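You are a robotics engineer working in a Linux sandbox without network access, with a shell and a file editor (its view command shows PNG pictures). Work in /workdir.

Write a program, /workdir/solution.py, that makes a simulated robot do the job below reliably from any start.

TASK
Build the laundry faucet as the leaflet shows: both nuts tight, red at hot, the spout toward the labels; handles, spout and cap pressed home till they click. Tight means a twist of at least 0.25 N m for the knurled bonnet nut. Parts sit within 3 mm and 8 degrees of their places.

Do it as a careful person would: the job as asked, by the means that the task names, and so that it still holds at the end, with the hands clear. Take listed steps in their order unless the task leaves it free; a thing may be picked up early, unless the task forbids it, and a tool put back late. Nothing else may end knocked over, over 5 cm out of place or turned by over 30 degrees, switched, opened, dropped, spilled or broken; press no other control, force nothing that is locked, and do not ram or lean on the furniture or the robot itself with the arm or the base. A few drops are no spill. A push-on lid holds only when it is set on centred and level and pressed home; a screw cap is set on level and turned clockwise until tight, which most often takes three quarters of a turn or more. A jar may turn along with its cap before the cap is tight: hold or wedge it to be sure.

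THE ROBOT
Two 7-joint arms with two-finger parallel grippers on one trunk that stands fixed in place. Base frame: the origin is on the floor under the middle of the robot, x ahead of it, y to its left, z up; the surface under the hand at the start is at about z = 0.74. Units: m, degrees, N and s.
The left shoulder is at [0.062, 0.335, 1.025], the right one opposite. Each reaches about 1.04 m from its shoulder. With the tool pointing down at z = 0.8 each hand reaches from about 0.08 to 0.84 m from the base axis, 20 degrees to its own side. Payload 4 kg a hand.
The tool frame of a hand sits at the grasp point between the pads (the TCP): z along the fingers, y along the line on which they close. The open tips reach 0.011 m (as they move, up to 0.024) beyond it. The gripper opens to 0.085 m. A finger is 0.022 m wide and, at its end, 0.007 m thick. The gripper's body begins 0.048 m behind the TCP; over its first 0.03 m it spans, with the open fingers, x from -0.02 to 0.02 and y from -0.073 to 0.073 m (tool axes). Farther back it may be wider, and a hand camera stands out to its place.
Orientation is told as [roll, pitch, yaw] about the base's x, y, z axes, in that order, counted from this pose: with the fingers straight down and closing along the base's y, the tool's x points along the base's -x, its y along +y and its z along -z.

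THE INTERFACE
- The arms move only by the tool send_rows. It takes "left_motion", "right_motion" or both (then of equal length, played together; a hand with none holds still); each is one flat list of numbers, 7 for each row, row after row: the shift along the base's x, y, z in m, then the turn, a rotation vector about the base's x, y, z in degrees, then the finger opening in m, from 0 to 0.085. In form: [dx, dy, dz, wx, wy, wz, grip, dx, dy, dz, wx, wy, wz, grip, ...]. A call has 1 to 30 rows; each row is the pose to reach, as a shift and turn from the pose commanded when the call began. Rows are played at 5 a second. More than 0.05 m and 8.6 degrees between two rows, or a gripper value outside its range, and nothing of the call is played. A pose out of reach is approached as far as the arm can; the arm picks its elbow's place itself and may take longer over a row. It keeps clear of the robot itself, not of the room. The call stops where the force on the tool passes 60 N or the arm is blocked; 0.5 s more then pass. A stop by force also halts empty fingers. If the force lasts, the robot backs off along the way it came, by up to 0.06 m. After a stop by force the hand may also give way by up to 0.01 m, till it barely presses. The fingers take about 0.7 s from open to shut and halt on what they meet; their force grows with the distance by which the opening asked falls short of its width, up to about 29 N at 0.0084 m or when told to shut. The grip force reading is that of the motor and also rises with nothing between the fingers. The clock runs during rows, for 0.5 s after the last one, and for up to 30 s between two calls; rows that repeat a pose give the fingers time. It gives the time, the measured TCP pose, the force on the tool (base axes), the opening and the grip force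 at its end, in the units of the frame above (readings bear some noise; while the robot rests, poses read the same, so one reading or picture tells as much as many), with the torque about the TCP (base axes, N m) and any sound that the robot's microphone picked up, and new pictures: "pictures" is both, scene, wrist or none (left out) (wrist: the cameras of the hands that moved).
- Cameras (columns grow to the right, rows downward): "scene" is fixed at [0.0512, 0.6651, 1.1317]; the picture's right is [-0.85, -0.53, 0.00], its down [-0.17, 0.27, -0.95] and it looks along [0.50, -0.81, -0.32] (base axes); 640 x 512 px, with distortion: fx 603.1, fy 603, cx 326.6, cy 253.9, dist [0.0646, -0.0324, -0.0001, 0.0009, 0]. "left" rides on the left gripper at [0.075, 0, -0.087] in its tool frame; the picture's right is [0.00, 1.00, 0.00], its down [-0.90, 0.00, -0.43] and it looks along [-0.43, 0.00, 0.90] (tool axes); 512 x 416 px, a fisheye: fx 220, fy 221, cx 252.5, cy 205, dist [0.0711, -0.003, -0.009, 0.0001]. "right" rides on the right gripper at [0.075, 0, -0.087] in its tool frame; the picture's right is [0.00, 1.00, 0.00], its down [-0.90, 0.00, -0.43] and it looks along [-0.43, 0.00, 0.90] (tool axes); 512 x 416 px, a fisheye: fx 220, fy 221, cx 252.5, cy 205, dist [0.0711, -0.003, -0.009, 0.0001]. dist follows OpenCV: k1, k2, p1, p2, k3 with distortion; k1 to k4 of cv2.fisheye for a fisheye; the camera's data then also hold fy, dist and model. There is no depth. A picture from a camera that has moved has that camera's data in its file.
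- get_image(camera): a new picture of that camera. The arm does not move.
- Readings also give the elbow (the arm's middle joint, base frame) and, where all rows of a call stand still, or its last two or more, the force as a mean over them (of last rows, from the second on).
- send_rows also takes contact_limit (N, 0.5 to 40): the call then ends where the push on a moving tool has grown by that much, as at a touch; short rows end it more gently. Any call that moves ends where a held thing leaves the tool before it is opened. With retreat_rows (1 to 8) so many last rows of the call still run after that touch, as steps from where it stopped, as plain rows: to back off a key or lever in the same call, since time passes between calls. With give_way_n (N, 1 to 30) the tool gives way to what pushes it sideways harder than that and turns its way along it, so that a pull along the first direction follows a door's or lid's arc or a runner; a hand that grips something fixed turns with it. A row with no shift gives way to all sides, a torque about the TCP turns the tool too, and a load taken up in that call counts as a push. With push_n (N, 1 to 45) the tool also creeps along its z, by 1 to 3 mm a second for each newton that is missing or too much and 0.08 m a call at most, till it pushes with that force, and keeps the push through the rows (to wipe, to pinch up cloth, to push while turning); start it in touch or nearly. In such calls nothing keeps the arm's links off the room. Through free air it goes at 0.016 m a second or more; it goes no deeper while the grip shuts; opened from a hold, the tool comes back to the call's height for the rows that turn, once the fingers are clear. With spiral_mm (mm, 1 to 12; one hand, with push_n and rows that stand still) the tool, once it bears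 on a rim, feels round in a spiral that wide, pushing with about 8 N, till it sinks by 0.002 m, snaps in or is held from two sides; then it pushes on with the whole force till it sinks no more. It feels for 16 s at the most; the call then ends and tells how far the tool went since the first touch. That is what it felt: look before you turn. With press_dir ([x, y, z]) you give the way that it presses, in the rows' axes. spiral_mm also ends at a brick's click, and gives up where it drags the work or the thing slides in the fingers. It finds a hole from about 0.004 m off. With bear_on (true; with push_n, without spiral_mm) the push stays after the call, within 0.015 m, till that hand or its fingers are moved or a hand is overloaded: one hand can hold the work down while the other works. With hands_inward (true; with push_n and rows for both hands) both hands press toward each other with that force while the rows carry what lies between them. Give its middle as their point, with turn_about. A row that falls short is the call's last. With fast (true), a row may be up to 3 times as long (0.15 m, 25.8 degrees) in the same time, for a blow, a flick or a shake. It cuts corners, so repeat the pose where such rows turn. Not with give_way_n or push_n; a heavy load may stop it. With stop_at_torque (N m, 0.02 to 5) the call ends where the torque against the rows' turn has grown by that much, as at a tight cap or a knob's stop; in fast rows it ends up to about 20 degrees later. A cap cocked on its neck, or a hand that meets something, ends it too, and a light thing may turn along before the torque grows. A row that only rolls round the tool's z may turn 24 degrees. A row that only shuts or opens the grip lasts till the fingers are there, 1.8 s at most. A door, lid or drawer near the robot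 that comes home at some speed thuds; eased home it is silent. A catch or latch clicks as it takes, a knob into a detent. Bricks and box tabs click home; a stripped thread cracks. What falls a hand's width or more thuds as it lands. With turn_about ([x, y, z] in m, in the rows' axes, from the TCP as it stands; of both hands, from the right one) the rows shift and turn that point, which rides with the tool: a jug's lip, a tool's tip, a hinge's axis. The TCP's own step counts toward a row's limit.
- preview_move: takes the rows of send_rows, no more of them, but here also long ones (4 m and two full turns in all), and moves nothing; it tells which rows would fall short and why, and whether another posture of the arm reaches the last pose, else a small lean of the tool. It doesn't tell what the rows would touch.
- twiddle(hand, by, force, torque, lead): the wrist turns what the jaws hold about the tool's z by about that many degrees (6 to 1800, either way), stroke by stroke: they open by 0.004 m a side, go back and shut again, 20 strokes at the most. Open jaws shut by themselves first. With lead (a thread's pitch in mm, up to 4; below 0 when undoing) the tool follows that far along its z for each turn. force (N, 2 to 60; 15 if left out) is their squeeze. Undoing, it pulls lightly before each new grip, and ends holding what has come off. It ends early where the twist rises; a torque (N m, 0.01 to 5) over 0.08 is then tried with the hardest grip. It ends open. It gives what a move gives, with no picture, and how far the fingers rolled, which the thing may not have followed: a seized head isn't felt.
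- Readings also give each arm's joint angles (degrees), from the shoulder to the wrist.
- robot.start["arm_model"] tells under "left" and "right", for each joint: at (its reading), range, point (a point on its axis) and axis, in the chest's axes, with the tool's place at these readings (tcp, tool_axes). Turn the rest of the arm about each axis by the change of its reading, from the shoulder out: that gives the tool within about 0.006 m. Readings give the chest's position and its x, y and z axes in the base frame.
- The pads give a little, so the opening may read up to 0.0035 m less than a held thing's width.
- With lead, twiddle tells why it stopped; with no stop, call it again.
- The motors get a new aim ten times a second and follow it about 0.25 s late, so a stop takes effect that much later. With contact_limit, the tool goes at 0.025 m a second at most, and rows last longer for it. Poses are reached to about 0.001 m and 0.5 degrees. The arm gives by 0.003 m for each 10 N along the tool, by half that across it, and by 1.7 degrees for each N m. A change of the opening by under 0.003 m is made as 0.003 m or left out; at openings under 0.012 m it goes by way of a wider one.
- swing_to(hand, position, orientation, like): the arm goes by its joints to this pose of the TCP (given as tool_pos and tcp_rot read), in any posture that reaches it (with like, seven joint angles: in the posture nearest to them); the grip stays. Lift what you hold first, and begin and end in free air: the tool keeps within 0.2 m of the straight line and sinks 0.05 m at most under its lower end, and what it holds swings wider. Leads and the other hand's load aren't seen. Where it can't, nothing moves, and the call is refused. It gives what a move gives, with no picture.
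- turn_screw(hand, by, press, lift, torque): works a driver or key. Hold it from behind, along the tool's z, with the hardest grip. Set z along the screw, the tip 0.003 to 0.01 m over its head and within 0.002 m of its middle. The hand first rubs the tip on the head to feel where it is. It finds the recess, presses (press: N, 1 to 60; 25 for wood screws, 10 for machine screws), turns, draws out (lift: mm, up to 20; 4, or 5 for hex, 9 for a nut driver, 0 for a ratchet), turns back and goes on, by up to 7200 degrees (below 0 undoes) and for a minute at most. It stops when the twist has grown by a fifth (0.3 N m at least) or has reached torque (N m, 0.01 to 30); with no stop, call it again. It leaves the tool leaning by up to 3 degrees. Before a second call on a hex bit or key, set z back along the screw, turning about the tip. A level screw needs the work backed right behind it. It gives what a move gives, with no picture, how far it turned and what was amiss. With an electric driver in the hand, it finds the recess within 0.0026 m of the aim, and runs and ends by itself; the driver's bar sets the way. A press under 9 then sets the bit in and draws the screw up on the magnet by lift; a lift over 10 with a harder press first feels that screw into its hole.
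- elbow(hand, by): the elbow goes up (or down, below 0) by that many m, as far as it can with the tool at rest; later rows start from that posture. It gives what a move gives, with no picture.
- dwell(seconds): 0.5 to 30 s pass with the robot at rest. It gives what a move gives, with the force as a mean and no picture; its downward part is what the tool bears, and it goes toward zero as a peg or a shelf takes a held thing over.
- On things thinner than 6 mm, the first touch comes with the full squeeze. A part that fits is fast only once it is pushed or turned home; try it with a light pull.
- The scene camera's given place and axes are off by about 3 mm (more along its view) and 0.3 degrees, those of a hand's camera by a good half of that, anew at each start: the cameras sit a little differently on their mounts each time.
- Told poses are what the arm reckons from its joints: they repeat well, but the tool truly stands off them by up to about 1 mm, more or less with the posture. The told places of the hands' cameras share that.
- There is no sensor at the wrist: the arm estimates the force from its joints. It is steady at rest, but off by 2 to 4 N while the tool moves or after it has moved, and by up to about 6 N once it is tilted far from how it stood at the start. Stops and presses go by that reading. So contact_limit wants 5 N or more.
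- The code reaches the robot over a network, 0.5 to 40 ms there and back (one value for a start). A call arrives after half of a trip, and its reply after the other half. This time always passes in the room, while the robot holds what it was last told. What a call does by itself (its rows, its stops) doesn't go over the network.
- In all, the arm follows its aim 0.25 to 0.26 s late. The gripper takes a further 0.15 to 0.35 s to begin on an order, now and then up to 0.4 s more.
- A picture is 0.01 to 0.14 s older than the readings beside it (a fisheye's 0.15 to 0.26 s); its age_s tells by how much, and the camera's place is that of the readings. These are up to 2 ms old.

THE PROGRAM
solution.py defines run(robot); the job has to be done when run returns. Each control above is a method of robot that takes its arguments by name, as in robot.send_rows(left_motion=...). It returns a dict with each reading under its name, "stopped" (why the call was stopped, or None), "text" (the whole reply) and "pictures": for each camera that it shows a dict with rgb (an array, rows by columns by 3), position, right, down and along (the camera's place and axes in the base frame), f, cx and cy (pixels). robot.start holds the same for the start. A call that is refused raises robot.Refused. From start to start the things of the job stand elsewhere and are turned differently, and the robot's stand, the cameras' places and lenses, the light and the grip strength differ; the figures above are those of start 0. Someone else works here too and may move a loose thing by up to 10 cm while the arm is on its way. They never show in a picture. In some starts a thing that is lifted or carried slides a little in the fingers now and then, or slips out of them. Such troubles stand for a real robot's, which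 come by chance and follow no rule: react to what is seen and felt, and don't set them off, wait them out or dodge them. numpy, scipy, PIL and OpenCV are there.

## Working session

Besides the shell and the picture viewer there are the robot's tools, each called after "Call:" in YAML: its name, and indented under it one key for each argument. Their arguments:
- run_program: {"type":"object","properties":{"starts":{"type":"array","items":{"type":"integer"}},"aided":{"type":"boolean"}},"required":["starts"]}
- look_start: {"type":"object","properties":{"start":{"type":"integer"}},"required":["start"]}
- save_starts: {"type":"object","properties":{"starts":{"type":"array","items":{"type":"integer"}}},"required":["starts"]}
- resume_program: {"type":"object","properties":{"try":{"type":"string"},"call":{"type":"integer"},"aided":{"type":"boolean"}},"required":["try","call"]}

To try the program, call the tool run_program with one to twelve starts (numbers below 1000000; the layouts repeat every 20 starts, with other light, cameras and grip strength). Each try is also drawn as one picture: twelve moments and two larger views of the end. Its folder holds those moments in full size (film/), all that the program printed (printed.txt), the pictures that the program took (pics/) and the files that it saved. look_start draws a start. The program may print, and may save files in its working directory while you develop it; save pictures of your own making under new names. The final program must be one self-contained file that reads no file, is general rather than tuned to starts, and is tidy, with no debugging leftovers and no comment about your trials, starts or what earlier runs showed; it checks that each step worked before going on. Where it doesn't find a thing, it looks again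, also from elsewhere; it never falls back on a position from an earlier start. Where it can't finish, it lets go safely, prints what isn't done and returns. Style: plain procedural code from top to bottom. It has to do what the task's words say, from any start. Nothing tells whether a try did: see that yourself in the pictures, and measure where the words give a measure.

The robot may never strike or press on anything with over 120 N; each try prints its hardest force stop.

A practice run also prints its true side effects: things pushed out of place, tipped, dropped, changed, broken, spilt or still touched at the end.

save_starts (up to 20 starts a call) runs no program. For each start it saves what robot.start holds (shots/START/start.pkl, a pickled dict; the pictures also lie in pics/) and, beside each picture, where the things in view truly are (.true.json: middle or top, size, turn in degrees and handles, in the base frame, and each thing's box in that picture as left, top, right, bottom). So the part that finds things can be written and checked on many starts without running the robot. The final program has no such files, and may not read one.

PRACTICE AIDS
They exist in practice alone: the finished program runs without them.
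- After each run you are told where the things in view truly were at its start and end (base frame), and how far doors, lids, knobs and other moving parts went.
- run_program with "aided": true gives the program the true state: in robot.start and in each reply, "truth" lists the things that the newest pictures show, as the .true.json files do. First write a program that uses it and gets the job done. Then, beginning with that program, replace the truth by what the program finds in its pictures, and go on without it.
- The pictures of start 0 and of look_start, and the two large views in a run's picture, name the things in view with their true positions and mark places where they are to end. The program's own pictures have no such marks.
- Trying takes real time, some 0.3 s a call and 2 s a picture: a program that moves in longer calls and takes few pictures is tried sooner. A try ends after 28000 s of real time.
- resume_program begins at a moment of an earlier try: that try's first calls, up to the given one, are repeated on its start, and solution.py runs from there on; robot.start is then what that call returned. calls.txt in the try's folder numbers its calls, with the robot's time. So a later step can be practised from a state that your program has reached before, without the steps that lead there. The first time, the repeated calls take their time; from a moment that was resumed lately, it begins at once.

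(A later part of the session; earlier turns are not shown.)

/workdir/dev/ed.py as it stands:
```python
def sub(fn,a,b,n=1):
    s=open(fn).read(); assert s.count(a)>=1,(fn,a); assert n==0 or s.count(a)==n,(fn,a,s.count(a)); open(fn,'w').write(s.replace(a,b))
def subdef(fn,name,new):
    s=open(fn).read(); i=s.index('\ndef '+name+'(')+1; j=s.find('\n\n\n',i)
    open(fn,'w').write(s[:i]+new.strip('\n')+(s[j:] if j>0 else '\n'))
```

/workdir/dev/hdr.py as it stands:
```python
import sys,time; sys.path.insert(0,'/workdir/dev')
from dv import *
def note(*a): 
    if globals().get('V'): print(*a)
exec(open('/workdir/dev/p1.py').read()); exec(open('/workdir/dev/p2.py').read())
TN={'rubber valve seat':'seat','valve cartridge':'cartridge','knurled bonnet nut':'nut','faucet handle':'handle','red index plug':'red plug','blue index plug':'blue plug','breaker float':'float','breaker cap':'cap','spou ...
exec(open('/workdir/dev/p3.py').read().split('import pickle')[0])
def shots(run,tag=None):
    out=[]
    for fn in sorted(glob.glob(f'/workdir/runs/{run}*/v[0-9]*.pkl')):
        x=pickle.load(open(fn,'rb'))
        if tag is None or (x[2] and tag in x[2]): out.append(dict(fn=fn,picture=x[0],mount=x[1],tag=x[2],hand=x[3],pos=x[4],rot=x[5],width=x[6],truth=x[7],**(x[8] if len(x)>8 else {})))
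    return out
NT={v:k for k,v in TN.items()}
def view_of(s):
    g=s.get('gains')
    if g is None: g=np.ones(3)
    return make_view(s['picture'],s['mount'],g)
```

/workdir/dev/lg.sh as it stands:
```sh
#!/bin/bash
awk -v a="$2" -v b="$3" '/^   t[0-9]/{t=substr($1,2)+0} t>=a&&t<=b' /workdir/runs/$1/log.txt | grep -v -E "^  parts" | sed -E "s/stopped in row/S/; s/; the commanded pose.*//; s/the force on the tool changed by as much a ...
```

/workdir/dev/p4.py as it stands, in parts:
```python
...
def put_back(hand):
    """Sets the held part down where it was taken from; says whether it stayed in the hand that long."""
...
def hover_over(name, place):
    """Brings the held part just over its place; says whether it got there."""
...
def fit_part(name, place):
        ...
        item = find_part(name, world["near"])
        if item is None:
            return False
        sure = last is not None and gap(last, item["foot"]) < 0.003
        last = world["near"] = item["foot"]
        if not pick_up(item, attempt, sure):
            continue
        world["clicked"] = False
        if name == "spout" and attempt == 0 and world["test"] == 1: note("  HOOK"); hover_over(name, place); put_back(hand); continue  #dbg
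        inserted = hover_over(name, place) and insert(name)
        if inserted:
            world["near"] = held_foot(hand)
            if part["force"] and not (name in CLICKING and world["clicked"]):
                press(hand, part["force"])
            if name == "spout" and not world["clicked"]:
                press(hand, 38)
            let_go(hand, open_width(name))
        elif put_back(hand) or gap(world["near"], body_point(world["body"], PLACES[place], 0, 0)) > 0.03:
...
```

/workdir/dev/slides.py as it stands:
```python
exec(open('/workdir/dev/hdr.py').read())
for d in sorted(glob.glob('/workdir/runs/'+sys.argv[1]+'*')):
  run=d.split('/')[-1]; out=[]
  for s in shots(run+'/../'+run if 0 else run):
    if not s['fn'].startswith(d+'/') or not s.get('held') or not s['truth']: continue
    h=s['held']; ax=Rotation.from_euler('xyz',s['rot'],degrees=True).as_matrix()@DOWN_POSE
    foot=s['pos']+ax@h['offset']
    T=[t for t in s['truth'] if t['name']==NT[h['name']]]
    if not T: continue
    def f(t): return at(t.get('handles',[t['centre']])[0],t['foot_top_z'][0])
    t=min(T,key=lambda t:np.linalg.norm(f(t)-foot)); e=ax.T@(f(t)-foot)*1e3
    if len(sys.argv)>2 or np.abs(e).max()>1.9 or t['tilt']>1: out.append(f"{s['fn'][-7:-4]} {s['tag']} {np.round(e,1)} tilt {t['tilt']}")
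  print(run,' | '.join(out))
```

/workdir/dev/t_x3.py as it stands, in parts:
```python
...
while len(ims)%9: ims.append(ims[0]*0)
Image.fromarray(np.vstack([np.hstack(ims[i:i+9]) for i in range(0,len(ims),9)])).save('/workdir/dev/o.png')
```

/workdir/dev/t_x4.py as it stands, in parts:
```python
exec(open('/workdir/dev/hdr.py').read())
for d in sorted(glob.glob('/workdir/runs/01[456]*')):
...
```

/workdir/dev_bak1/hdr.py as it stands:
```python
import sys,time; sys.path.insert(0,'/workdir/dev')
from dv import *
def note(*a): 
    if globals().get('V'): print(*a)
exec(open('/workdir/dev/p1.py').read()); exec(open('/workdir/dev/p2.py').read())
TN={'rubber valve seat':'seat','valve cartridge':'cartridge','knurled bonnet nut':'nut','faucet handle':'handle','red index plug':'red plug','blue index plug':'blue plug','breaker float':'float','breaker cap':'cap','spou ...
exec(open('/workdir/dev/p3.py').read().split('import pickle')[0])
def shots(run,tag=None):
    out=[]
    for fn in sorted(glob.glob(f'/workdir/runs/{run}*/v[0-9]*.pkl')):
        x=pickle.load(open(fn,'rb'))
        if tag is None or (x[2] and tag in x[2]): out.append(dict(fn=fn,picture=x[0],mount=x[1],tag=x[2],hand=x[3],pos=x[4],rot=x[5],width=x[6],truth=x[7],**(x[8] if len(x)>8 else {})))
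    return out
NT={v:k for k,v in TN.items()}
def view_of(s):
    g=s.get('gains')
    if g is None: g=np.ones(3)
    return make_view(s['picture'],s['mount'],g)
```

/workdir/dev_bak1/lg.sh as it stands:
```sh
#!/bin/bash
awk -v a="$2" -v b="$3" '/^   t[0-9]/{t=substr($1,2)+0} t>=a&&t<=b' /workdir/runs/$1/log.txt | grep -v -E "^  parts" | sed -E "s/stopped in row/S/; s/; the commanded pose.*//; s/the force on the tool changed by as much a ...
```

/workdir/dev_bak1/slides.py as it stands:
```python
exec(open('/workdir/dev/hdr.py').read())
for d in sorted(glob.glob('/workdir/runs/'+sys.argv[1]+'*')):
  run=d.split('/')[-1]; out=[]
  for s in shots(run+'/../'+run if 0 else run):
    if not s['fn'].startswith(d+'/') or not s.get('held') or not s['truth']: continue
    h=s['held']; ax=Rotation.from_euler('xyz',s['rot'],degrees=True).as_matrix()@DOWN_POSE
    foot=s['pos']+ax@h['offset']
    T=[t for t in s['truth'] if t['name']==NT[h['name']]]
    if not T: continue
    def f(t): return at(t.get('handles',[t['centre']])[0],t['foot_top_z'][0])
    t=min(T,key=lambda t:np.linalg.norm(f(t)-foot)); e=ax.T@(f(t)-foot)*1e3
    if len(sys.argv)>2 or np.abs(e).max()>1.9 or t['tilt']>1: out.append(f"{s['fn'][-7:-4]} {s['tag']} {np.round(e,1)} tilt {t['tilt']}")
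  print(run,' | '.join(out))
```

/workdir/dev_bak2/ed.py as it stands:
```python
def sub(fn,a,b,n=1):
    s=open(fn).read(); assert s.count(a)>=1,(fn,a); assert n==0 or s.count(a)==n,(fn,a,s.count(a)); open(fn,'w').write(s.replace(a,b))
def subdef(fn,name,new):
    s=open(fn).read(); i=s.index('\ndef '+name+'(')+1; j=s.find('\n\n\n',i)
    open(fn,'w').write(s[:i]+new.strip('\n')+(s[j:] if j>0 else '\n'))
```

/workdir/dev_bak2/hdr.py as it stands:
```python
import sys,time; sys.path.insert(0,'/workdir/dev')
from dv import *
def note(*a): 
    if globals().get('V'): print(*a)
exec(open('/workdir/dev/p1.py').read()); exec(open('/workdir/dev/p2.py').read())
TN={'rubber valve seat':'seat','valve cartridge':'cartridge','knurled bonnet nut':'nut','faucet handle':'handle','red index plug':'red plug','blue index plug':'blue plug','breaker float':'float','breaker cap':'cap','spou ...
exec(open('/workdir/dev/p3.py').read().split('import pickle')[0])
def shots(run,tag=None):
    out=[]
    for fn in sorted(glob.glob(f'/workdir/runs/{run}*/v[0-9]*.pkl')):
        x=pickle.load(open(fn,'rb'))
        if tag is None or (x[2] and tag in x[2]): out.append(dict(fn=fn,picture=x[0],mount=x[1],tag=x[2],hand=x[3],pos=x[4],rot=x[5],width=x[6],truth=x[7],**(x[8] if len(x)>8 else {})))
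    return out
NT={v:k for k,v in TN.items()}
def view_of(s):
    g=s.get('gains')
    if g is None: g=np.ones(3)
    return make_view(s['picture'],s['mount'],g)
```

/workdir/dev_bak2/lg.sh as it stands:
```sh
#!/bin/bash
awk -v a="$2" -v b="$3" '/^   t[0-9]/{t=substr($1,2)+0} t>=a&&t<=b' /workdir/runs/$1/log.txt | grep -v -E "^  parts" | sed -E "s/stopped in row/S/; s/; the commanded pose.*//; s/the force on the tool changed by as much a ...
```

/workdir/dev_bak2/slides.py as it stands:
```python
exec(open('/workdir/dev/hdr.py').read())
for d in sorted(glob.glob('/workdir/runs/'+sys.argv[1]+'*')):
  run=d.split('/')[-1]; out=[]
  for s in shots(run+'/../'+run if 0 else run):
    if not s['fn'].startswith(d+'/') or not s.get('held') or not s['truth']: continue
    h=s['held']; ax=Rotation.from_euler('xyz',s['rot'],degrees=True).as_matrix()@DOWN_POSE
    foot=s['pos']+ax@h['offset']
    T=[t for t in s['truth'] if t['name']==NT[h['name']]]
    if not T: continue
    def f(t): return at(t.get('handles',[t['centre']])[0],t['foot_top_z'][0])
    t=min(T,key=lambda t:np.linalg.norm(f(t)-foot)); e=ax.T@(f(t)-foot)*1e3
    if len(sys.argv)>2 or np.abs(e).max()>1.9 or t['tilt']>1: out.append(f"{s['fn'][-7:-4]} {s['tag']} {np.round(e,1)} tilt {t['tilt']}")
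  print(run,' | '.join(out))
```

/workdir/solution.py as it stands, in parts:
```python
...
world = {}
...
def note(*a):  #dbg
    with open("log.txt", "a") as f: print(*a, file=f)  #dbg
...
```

```bash
cd /workdir; dev/lg.sh 017_start174 540 585 | head -40; echo; dev/lg.sh 017_start172 520 640 | grep -E "STEP|FOOT|CL|push" | head -30; echo; dev/lg.sh 017_start128 45 85 | head -50; python3 dev/slides.py 017 | sed -E 's/[0-9]+ seat [a-z]+ \[[^]]*\] tilt [0-9] ?\|? ?//g' | cut -c1-700
```

```text
 t540.1 r [522.1 -17.7 886.9] e [ 0.5 -0. -0.1] [0.0, 0.1, -76.6] F [-1.0, -0.9, 2.1] w 0.0555 0.1 
 t541.4 r [538.9 -90.2 887. ] e [-0.4 0.1 -0. ] [0.0, 0.1, -76.6] F [0.1, -2.3, -0.1] w 0.0555 0.1 
 shot 63 collar check
 body [ 0.5215 -0.0165 103.7197] True 0.95
 check collar [ 0.6 -0.5] -0.21 0.8 True
 t542.4 r [539.1 -90.6 947. ] e [-0.2 -0.3 -0. ] [0.0, 0.1, -76.6] F [-1.1, -1.7, 1.0] w 0.0552 0.1 
 t544.4 r [ 399.4 -340.5 1030.8] e [0. 0. 0.] [0.0, -0.1, -90.0] F [-0.4, -1.1, 0.6] w 0.0555 0.0 home 
STEP handle hot 0
 t545.9 l [521.4 358.9 990.1] e [-0.1 0.4 0.1] [0.1, 0.2, 90.2] F [-0.5, 1.7, 2.5] w 0.056 0.0 
 shot 64 handle survey
 t547.4 l [640.1 358.2 887.1] e [ 0.8 -0.4 0.1] [0.2, -0.3, 89.7] F [0.9, 1.3, 3.2] w 0.0564 0.1 
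 t548.7 l [639.3 358.2 859.8] e [ 0. -0.4 -0.2] [0.0, -0.3, 89.7] F [1.3, 3.1, 1.3] w 0.056 0.1 
 shot 65 handle close
 measure handle [0.6414 0.2844 0.773 ] d [2.2 0.8] dr 0.37 share 0.72 True
 t549.5 l [639.2 358.7 887.2] e [-0.1 0.2 0.2] [-0.2, 0.2, 90.2] F [-0.7, 2.9, 2.6] w 0.056 0.0 
 t550.5 l [641. 284.9 887.1] e [-0.4 0.5 0.1] [-0.1, 0.0, 90.2] F [-0.7, 3.8, 2.3] w 0.056 0.0 
 t552.0 l [641.7 284.2 800. ] e [ 0.3 -0.2 -0.5] [0.0, 0.1, 90.1] F [1.3, 3.7, 3.2] w 0.056 0.0 
 shot 66 handle hover
 hover handle [-0.2 -0.5] 18.62 0.81
 t553.7 l [641.2 283.9 777. ] e [-0.3 -0.5 0.3] [-0.1, 0.1, 90.1] F [-0.4, 2.7, 0.7] w 0.056 0.1 {CL: 8} 
 t555.5 l [641.2 283.9 777. ] e [-0.3 -0.5 0.3] [0.0, 0.1, 90.1] F [-0.2, 3.0, 0.5] w 0.038 39.5 
 shot 67 handle lifted
 t557.1 l [641.5 283.9 896.7] e [ 0. -0.5 1. ] [-0.1, 0.1, 90.1] F [-0.6, 1.6, 1.5] w 0.0 27.5 heard: thud S 4 the held thing left the tool
 t558.3 l [641.5 283.9 896.6] e [ 0. 0. -0.1] [-0.1, 0.1, 90.1] F [-0.7, 1.6, 1.5] w 0.058 0.0 
STEP handle hot 1
 t559.8 l [641. 359.3 989.8] e [-0.5 0.4 -0.2] [-0.1, 0.1, 90.1] F [0.0, 2.3, 2.8] w 0.058 0.1 
 shot 68 handle survey
 t561.2 l [634.6 273.6 887.1] e [ 0. -1. 0.1] [0.0, 0.0, 90.1] F [0.1, 2.1, 1.6] w 0.058 0.1 
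 t562.5 l [635. 274.9 859.5] e [ 0.4 0.3 -0.5] [0.0, 0.1, 90.1] F [1.5, 0.7, 1.9] w 0.058 0.1 
 shot 69 handle close
 measure handle [0.6351 0.1996 0.773 ] d [0.6 0. ] dr 0.3 share 0.8 True
 t563.6 l [634. 274.6 886.3] e [-0.7 -0.1 -0.7] [0.1, -0.1, 89.7] F [0.4, 1.5, 2.6] w 0.058 0.1 
 t564.5 l [636. 199.9 887.5] e [0.9 0.3 0.5] [0.0, -0.3, 89.8] F [2.0, 3.3, 0.6] w 0.058 0.0 
 t566.1 l [635.5 199.9 800.7] e [0.4 0.3 0.2] [0.1, -0.1, 89.8] F [2.0, 3.3, 2.8] w 0.058 0.0 
 shot 70 handle hover
 hover handle [-0. -0.8] 18.8 0.73
 t567.8 l [635.2 199.5 776.8] e [ 0. -0.2 0.1] [0.1, -0.1, 89.8] F [-0.5, 1.3, -0.1] w 0.058 0.2 {CL: 8} 
 t569.6 l [635.4 199.5 777.2] e [ 0.2 -0.2 0.5] [0.1, -0.1, 89.8] F [-1.0, 0.8, -0.1] w 0.038 39.2 
 shot 71 handle lifted
 t570.9 l [634.9 200. 896.2] e [-0.3 0.3 0.5] [0.1, -0.1, 89.8] F [0.2, 1.6, 1.8] w 0.038 39.7 

STEP collar middle 0
 t542.1 r [ 701.1 -188.6 774. ] e [-0.1 -0.1 0. ] [0.1, 0.1, -90.3] F [-0.5, -0.5, -0.9] w 0.0551 0.0 {CL: 8} 
 t555.0 r [573.3 48.2 822.3] e [ 0.4 -0.1 7.3] [-0.1, 0.0, 177.1] F [-2.2, -0.4, 1.3] w 0.0348 30.9 {CL: 6.0} S 18 TOUCH
 FOOT collar 0.792 True
STEP handle hot 0
 t577.9 l [691.3 298.6 776.7] e [ 0.3 -0. -0. ] [-0.1, 0.0, 90.0] F [-0.4, -0.5, 0.9] w 0.0573 0.1 {CL: 8} 
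 t589.7 l [624.3 44.9 868.3] e [ 0.3 -0.2 14.6] [0.1, 0.1, 177.2] F [-0.7, 0.5, 0.8] w 0.0381 30.0 {CL: 6.0} S 14 TOUCH
 FOOT handle 0.8353 True
 t606.8 l [624.4 45.8 867.5] e [ 0.4 0.7 -0.8] [0.4, 0.4, 175.8] F [-1.8, -0.5, 9.2] w 0.0381 29.9 {'push_n': 8, 'spiral_mm': 3} the left tool went since the first touch: [0.0, 0.001, -0.0004]
 FOOT after spiral handle 0.8345
 t617.8 l [690.5 298.5 784.2] e [ 0.2 0.3 13.2] [0.2, 0.3, 89.9] F [-1.0, 0.2, 2.4] w 0.0381 29.7 {CL: 6.0} S 17 TOUCH
STEP handle hot 1
 t631.2 l [690.6 298.4 776.5] e [-0.2 -0.1 -0.2] [0.1, -0.1, 90.0] F [0.5, 0.6, 0.6] w 0.0581 0.1 {CL: 8} 

 t45.5 l [616.3 89.6 876.1] e [ 0.1 -0. 0.1] [0.1, -0.3, -158.4] F [-1.2, -1.9, -0.6] w 0.0465 0.1 
 t46.7 l [616. 89.9 846.2] e [-0.2 0.3 -0.5] [0.1, -0.1, -158.4] F [-0.4, -0.2, -1.0] w 0.0465 0.1 
 t48.6 l [615.9 89.2 819.7] e [-0.3 -0.5 0. ] [0.1, -0.1, -158.4] F [-1.5, -0.5, 0.6] w 0.0465 0.0 {CL: 8} 
 t50.3 l [615.6 90.1 819.7] e [-0.6 0.4 0. ] [0.0, -0.1, -158.3] F [-1.4, 1.2, -0.1] w 0.026 25.3 
 t53.6 l [586.7 69.7 820. ] e [6.9 7.5 0.3] [-0.2, 1.0, -157.7] F [7.4, 8.1, 0.0] w 0.026 25.7 
 t54.8 l [573. 54.2 820.5] e [ 0.6 -1. 0.8] [-0.1, 0.2, -158.2] F [-0.9, -1.4, -1.6] w 0.0 19.1 S 5 the held thing left the tool
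 t56.0 l [572.9 54.4 820.3] e [-0.1 0.2 -0.2] [-0.1, 0.1, -158.2] F [0.0, -0.2, -2.2] w 0.0 18.8 
 t57.3 l [572.9 54. 820.4] e [-0.1 -0.2 -0.1] [0.0, 0.1, -158.2] F [0.9, -1.8, -1.1] w 0.0459 0.0 
 t58.2 l [572.9 54.5 876.2] e [-0.1 0.3 0.2] [0.0, 0.1, -158.2] F [-0.9, 0.4, -1.2] w 0.0459 0.1 
 t62.1 l [616.2 124.5 999.6] e [ 0. -0.1 -0.4] [-0.2, 0.0, 89.9] F [-0.4, 0.6, -2.4] w 0.0459 0.1 
 shot 11 locate
 t66.2 l [524.2 40.3 876.2] e [ 0.1 -0.6 0.2] [0.0, 0.1, -157.9] F [-0.2, -0.2, -1.5] w 0.0459 0.0 
 shot 12 locate
 body [ 0.5935 0.0699 -158.1126] True 0.9
 t67.2 l [593.6 69.5 875.5] e [ 0.1 -0.4 -0.5] [0.1, -0.3, -158.1] F [-1.1, 0.5, -0.5] w 0.0459 0.0 
 t68.3 l [593.1 70.2 846.9] e [-0.4 0.3 0.2] [0.1, -0.2, -158.0] F [-1.1, -0.9, 0.8] w 0.0459 0.0 
 t69.1 l [593.7 69.3 846.9] e [-0.2 -0.3 0.2] [0.1, -0.1, -158.0] F [-1.5, -0.6, 0.8] w 0.0459 0.0 
 t71.0 l [594. 70.2 819.7] e [0.1 0.6 0. ] [0.1, -0.2, -158.0] F [0.7, -0.4, -0.4] w 0.0459 0.1 {CL: 8} 
 t72.8 l [593.9 70.5 820.1] e [0. 0.9 0.4] [0.0, -0.2, -158.0] F [-0.1, 0.5, 0.2] w 0.026 26.0 
 t74.8 l [587.4 68.1 820.2] e [8.1 6.3 0.5] [-0.1, 0.9, -157.6] F [11.0, 4.6, -1.4] w 0.026 25.4 
 t76.3 l [579. 63.8 820.2] e [7.9 7.5 0.5] [0.1, 0.8, -157.5] F [9.0, 7.6, -1.0] w 0.026 25.8 
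 t77.4 l [579.3 63.9 820.2] e [0.3 0.1 0. ] [0.1, -0.1, -157.9] F [-0.5, 1.1, -0.3] w 0.026 25.7 
 t78.6 l [579.3 63.9 820.2] e [0.3 0.1 0. ] [0.1, -0.1, -157.9] F [-0.6, 0.3, -0.8] w 0.0456 0.1 
 t79.5 l [579. 63.8 876. ] e [0. 0. 0.] [0.1, -0.1, -157.9] F [-1.8, -0.1, -0.8] w 0.0456 0.1 
 t83.4 l [593.8 105.5 999.8] e [ 0.3 0.6 -0.2] [0.0, -0.2, 90.1] F [-1.1, -0.9, -0.6] w 0.0456 0.1 
 shot 13 locate
STEP seat hot 0
017_start109 
017_start128 062 collar above [ 2.1  1.  -0.1] tilt 0 | 080 red plug aim [ 2.7  0.2 -0.1] tilt 1 | 081 red plug above [ 2.3 -0.1  0.5] tilt 1 | 088 blue plug above [2.  0.2 0.3] tilt 0 | 094 spout aim [ 2.5 -0.2 -0. ] tilt 0 | 095 spout above [2.6 0.1 0.1] tilt 0 | 099 spout aim [ 2.6 -0.   0.2] tilt 0 | 100 spout above [ 2.2  0.9 -0.3] tilt 0 | 112 cap aim [ 2.6  0.7 -0.1] tilt 0 | 113 cap above [2.4 0.6 0. ] tilt 0
017_start136 
017_start147 
017_start150 091 spout aim [-0.1  0.2  4.1] tilt 1 | 092 spout above [0.1 0.4 8.1] tilt 1
017_start158 092 spout aim [-0.1  0.1  3.7] tilt 2 | 093 spout above [1.6 1.  1.8] tilt 2 | 094 spout aim [1.1 1.2 0.1] tilt 2 | 095 spout above [1.3 0.6 0.4] tilt 2
017_start161 
017_start162 
017_start171 
017_start172 070 handle aim [-0.5 -0.7  7.3] tilt 1 | 071 handle above [-0.1 -0.1  7. ] tilt 1 | 103 spout aim [-0.9  0.1  6.4] tilt 1 | 104 spout above [-0.1  0.   3.9] tilt 1
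017_start174 
017_start177 
```

```bash
cd /workdir; cat > dev/t_x5.py <<'E'
exec(open('/workdir/dev/hdr.py').read())
from PIL import Image
run=sys.argv[1]; nums=[int(a) for a in sys.argv[2:]]
S={int(s['fn'][-7:-4]):s for s in shots(run)}
ims=[]
for n in nums:
    s=S[n]; im=np.asarray(s['picture']['rgb']).copy(); cv2.putText(im,f"{n} {s['tag']}",(5,15),0,.5,(255,255,0),1); ims.append(im)
    print(n,s['tag'],np.round(s['pos'],3),[(t['name'][-8:],t['centre'],t['tilt']) for t in s['truth'] or [] if t['tilt']>3 or 'handle' in t['name']])
while len(ims)%3: ims.append(ims[0]*0)
Image.fromarray(np.vstack([np.hstack(ims[i:i+3]) for i in range(0,len(ims),3)])).save('/workdir/dev/o.png')
E
python3 dev/t_x5.py 017_start174 65 66 67 68 75 77
```

```text
65 handle close [0.64 0.36 0.86] [('t handle', [0.641, 0.285, 0.758], 0), ('t handle', [0.635, 0.2, 0.758], 0)]
66 handle hover [0.64 0.28 0.8 ] [('t handle', [0.641, 0.285, 0.758], 0), ('t handle', [0.635, 0.2, 0.758], 0)]
67 handle lifted [0.64 0.28 0.78] [('t handle', [0.641, 0.285, 0.759], 0), ('t handle', [0.635, 0.2, 0.758], 0)]
68 handle survey [0.64 0.36 0.99] [('t handle', [0.743, 0.254, 0.759], 90), ('t handle', [0.635, 0.2, 0.758], 0)]
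75 handle survey [0.52 0.36 0.99] [('t handle', [0.743, 0.254, 0.759], 90), ('t handle', [0.534, -0.065, 0.842], 0)]
77 handle survey [0.62 0.46 0.99] [('t handle', [0.743, 0.254, 0.759], 90), ('t handle', [0.534, -0.065, 0.842], 0)]
```

View /workdir/dev/o.png

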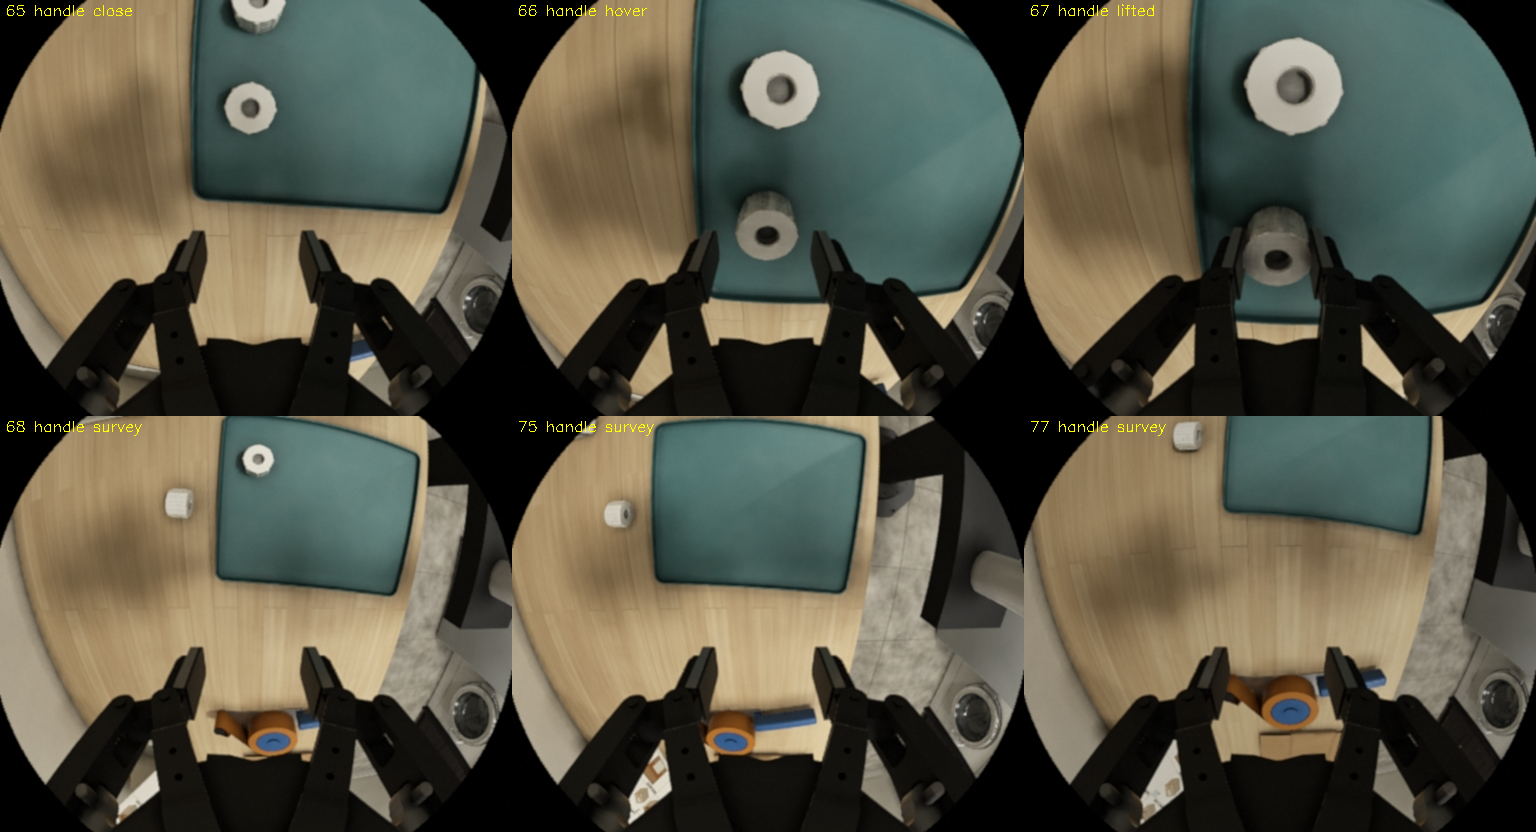

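```bash
cd /workdir; python3 - <<'E'
exec(open('dev/ed.py').read())
sub('dev/p4.py','''        if name == "spout" and attempt == 0 and world["test"] == 1: note("  HOOK"); hover_over(name, place); put_back(hand); continue  #dbg\n''','')
E
cat > dev/mk.sh <<'E'
#!/bin/bash
# mk.sh dbg|final
cd /workdir
if [ "$1" = final ]; then cat dev/p[1-5].py | grep -v '#dbg$' > solution.py; else cat dev/p[1-5].py > solution.py; fi
python3 dev/lint.py solution.py
E
chmod +x dev/mk.sh
cat > dev/lint.py <<'E'
import ast,sys,builtins,re
src=open(sys.argv[1]).read(); tree=ast.parse(src)
top={n.name for n in tree.body if isinstance(n,ast.FunctionDef)}
for n in tree.body:
    if isinstance(n,ast.Assign): top|={t.id for t in ast.walk(n) if isinstance(t,ast.Name) and isinstance(t.ctx,ast.Store)}
    if isinstance(n,(ast.Import,ast.ImportFrom)): top|={a.asname or a.name for a in n.names}
used={n.id for n in ast.walk(tree) if isinstance(n,ast.Name) and isinstance(n.ctx,ast.Load)}
print('unused top:',sorted(top-used-{'run'}))
for f in tree.body:
    if isinstance(f,ast.FunctionDef):
        st={n.id for n in ast.walk(f) if isinstance(n,ast.Name) and isinstance(n.ctx,ast.Store)}|{a.arg for n in ast.walk(f) if isinstance(n,ast.arguments) for a in n.args+n.kwonlyargs+[x for x in(n.vararg,n.kwarg) if x]}|{n.name for n in ast.walk(f) if isinstance(n,(ast.FunctionDef,ast.ExceptHandler)) and n is not f and n.name}
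        ld={n.id for n in ast.walk(f) if isinstance(n,ast.Name) and isinstance(n.ctx,ast.Load)}
        if st-ld-{'_'}: print(f.name,'unused',st-ld-{'_'})
        if ld-st-top-set(dir(builtins)): print(f.name,'UNDEFINED',ld-st-top-set(dir(builtins)))
L=src.split('\n'); print(len(L),'lines; long:',[i+1 for i,l in enumerate(L) if len(l)>120 and '#dbg' not in l])
E
dev/mk.sh final; grep -n "tag\|note(\|DEV\|test\|pickle\|open(" solution.py; cp solution.py dev/final_v1.py
```

```text
unused top: []
1032 lines; long: []
```

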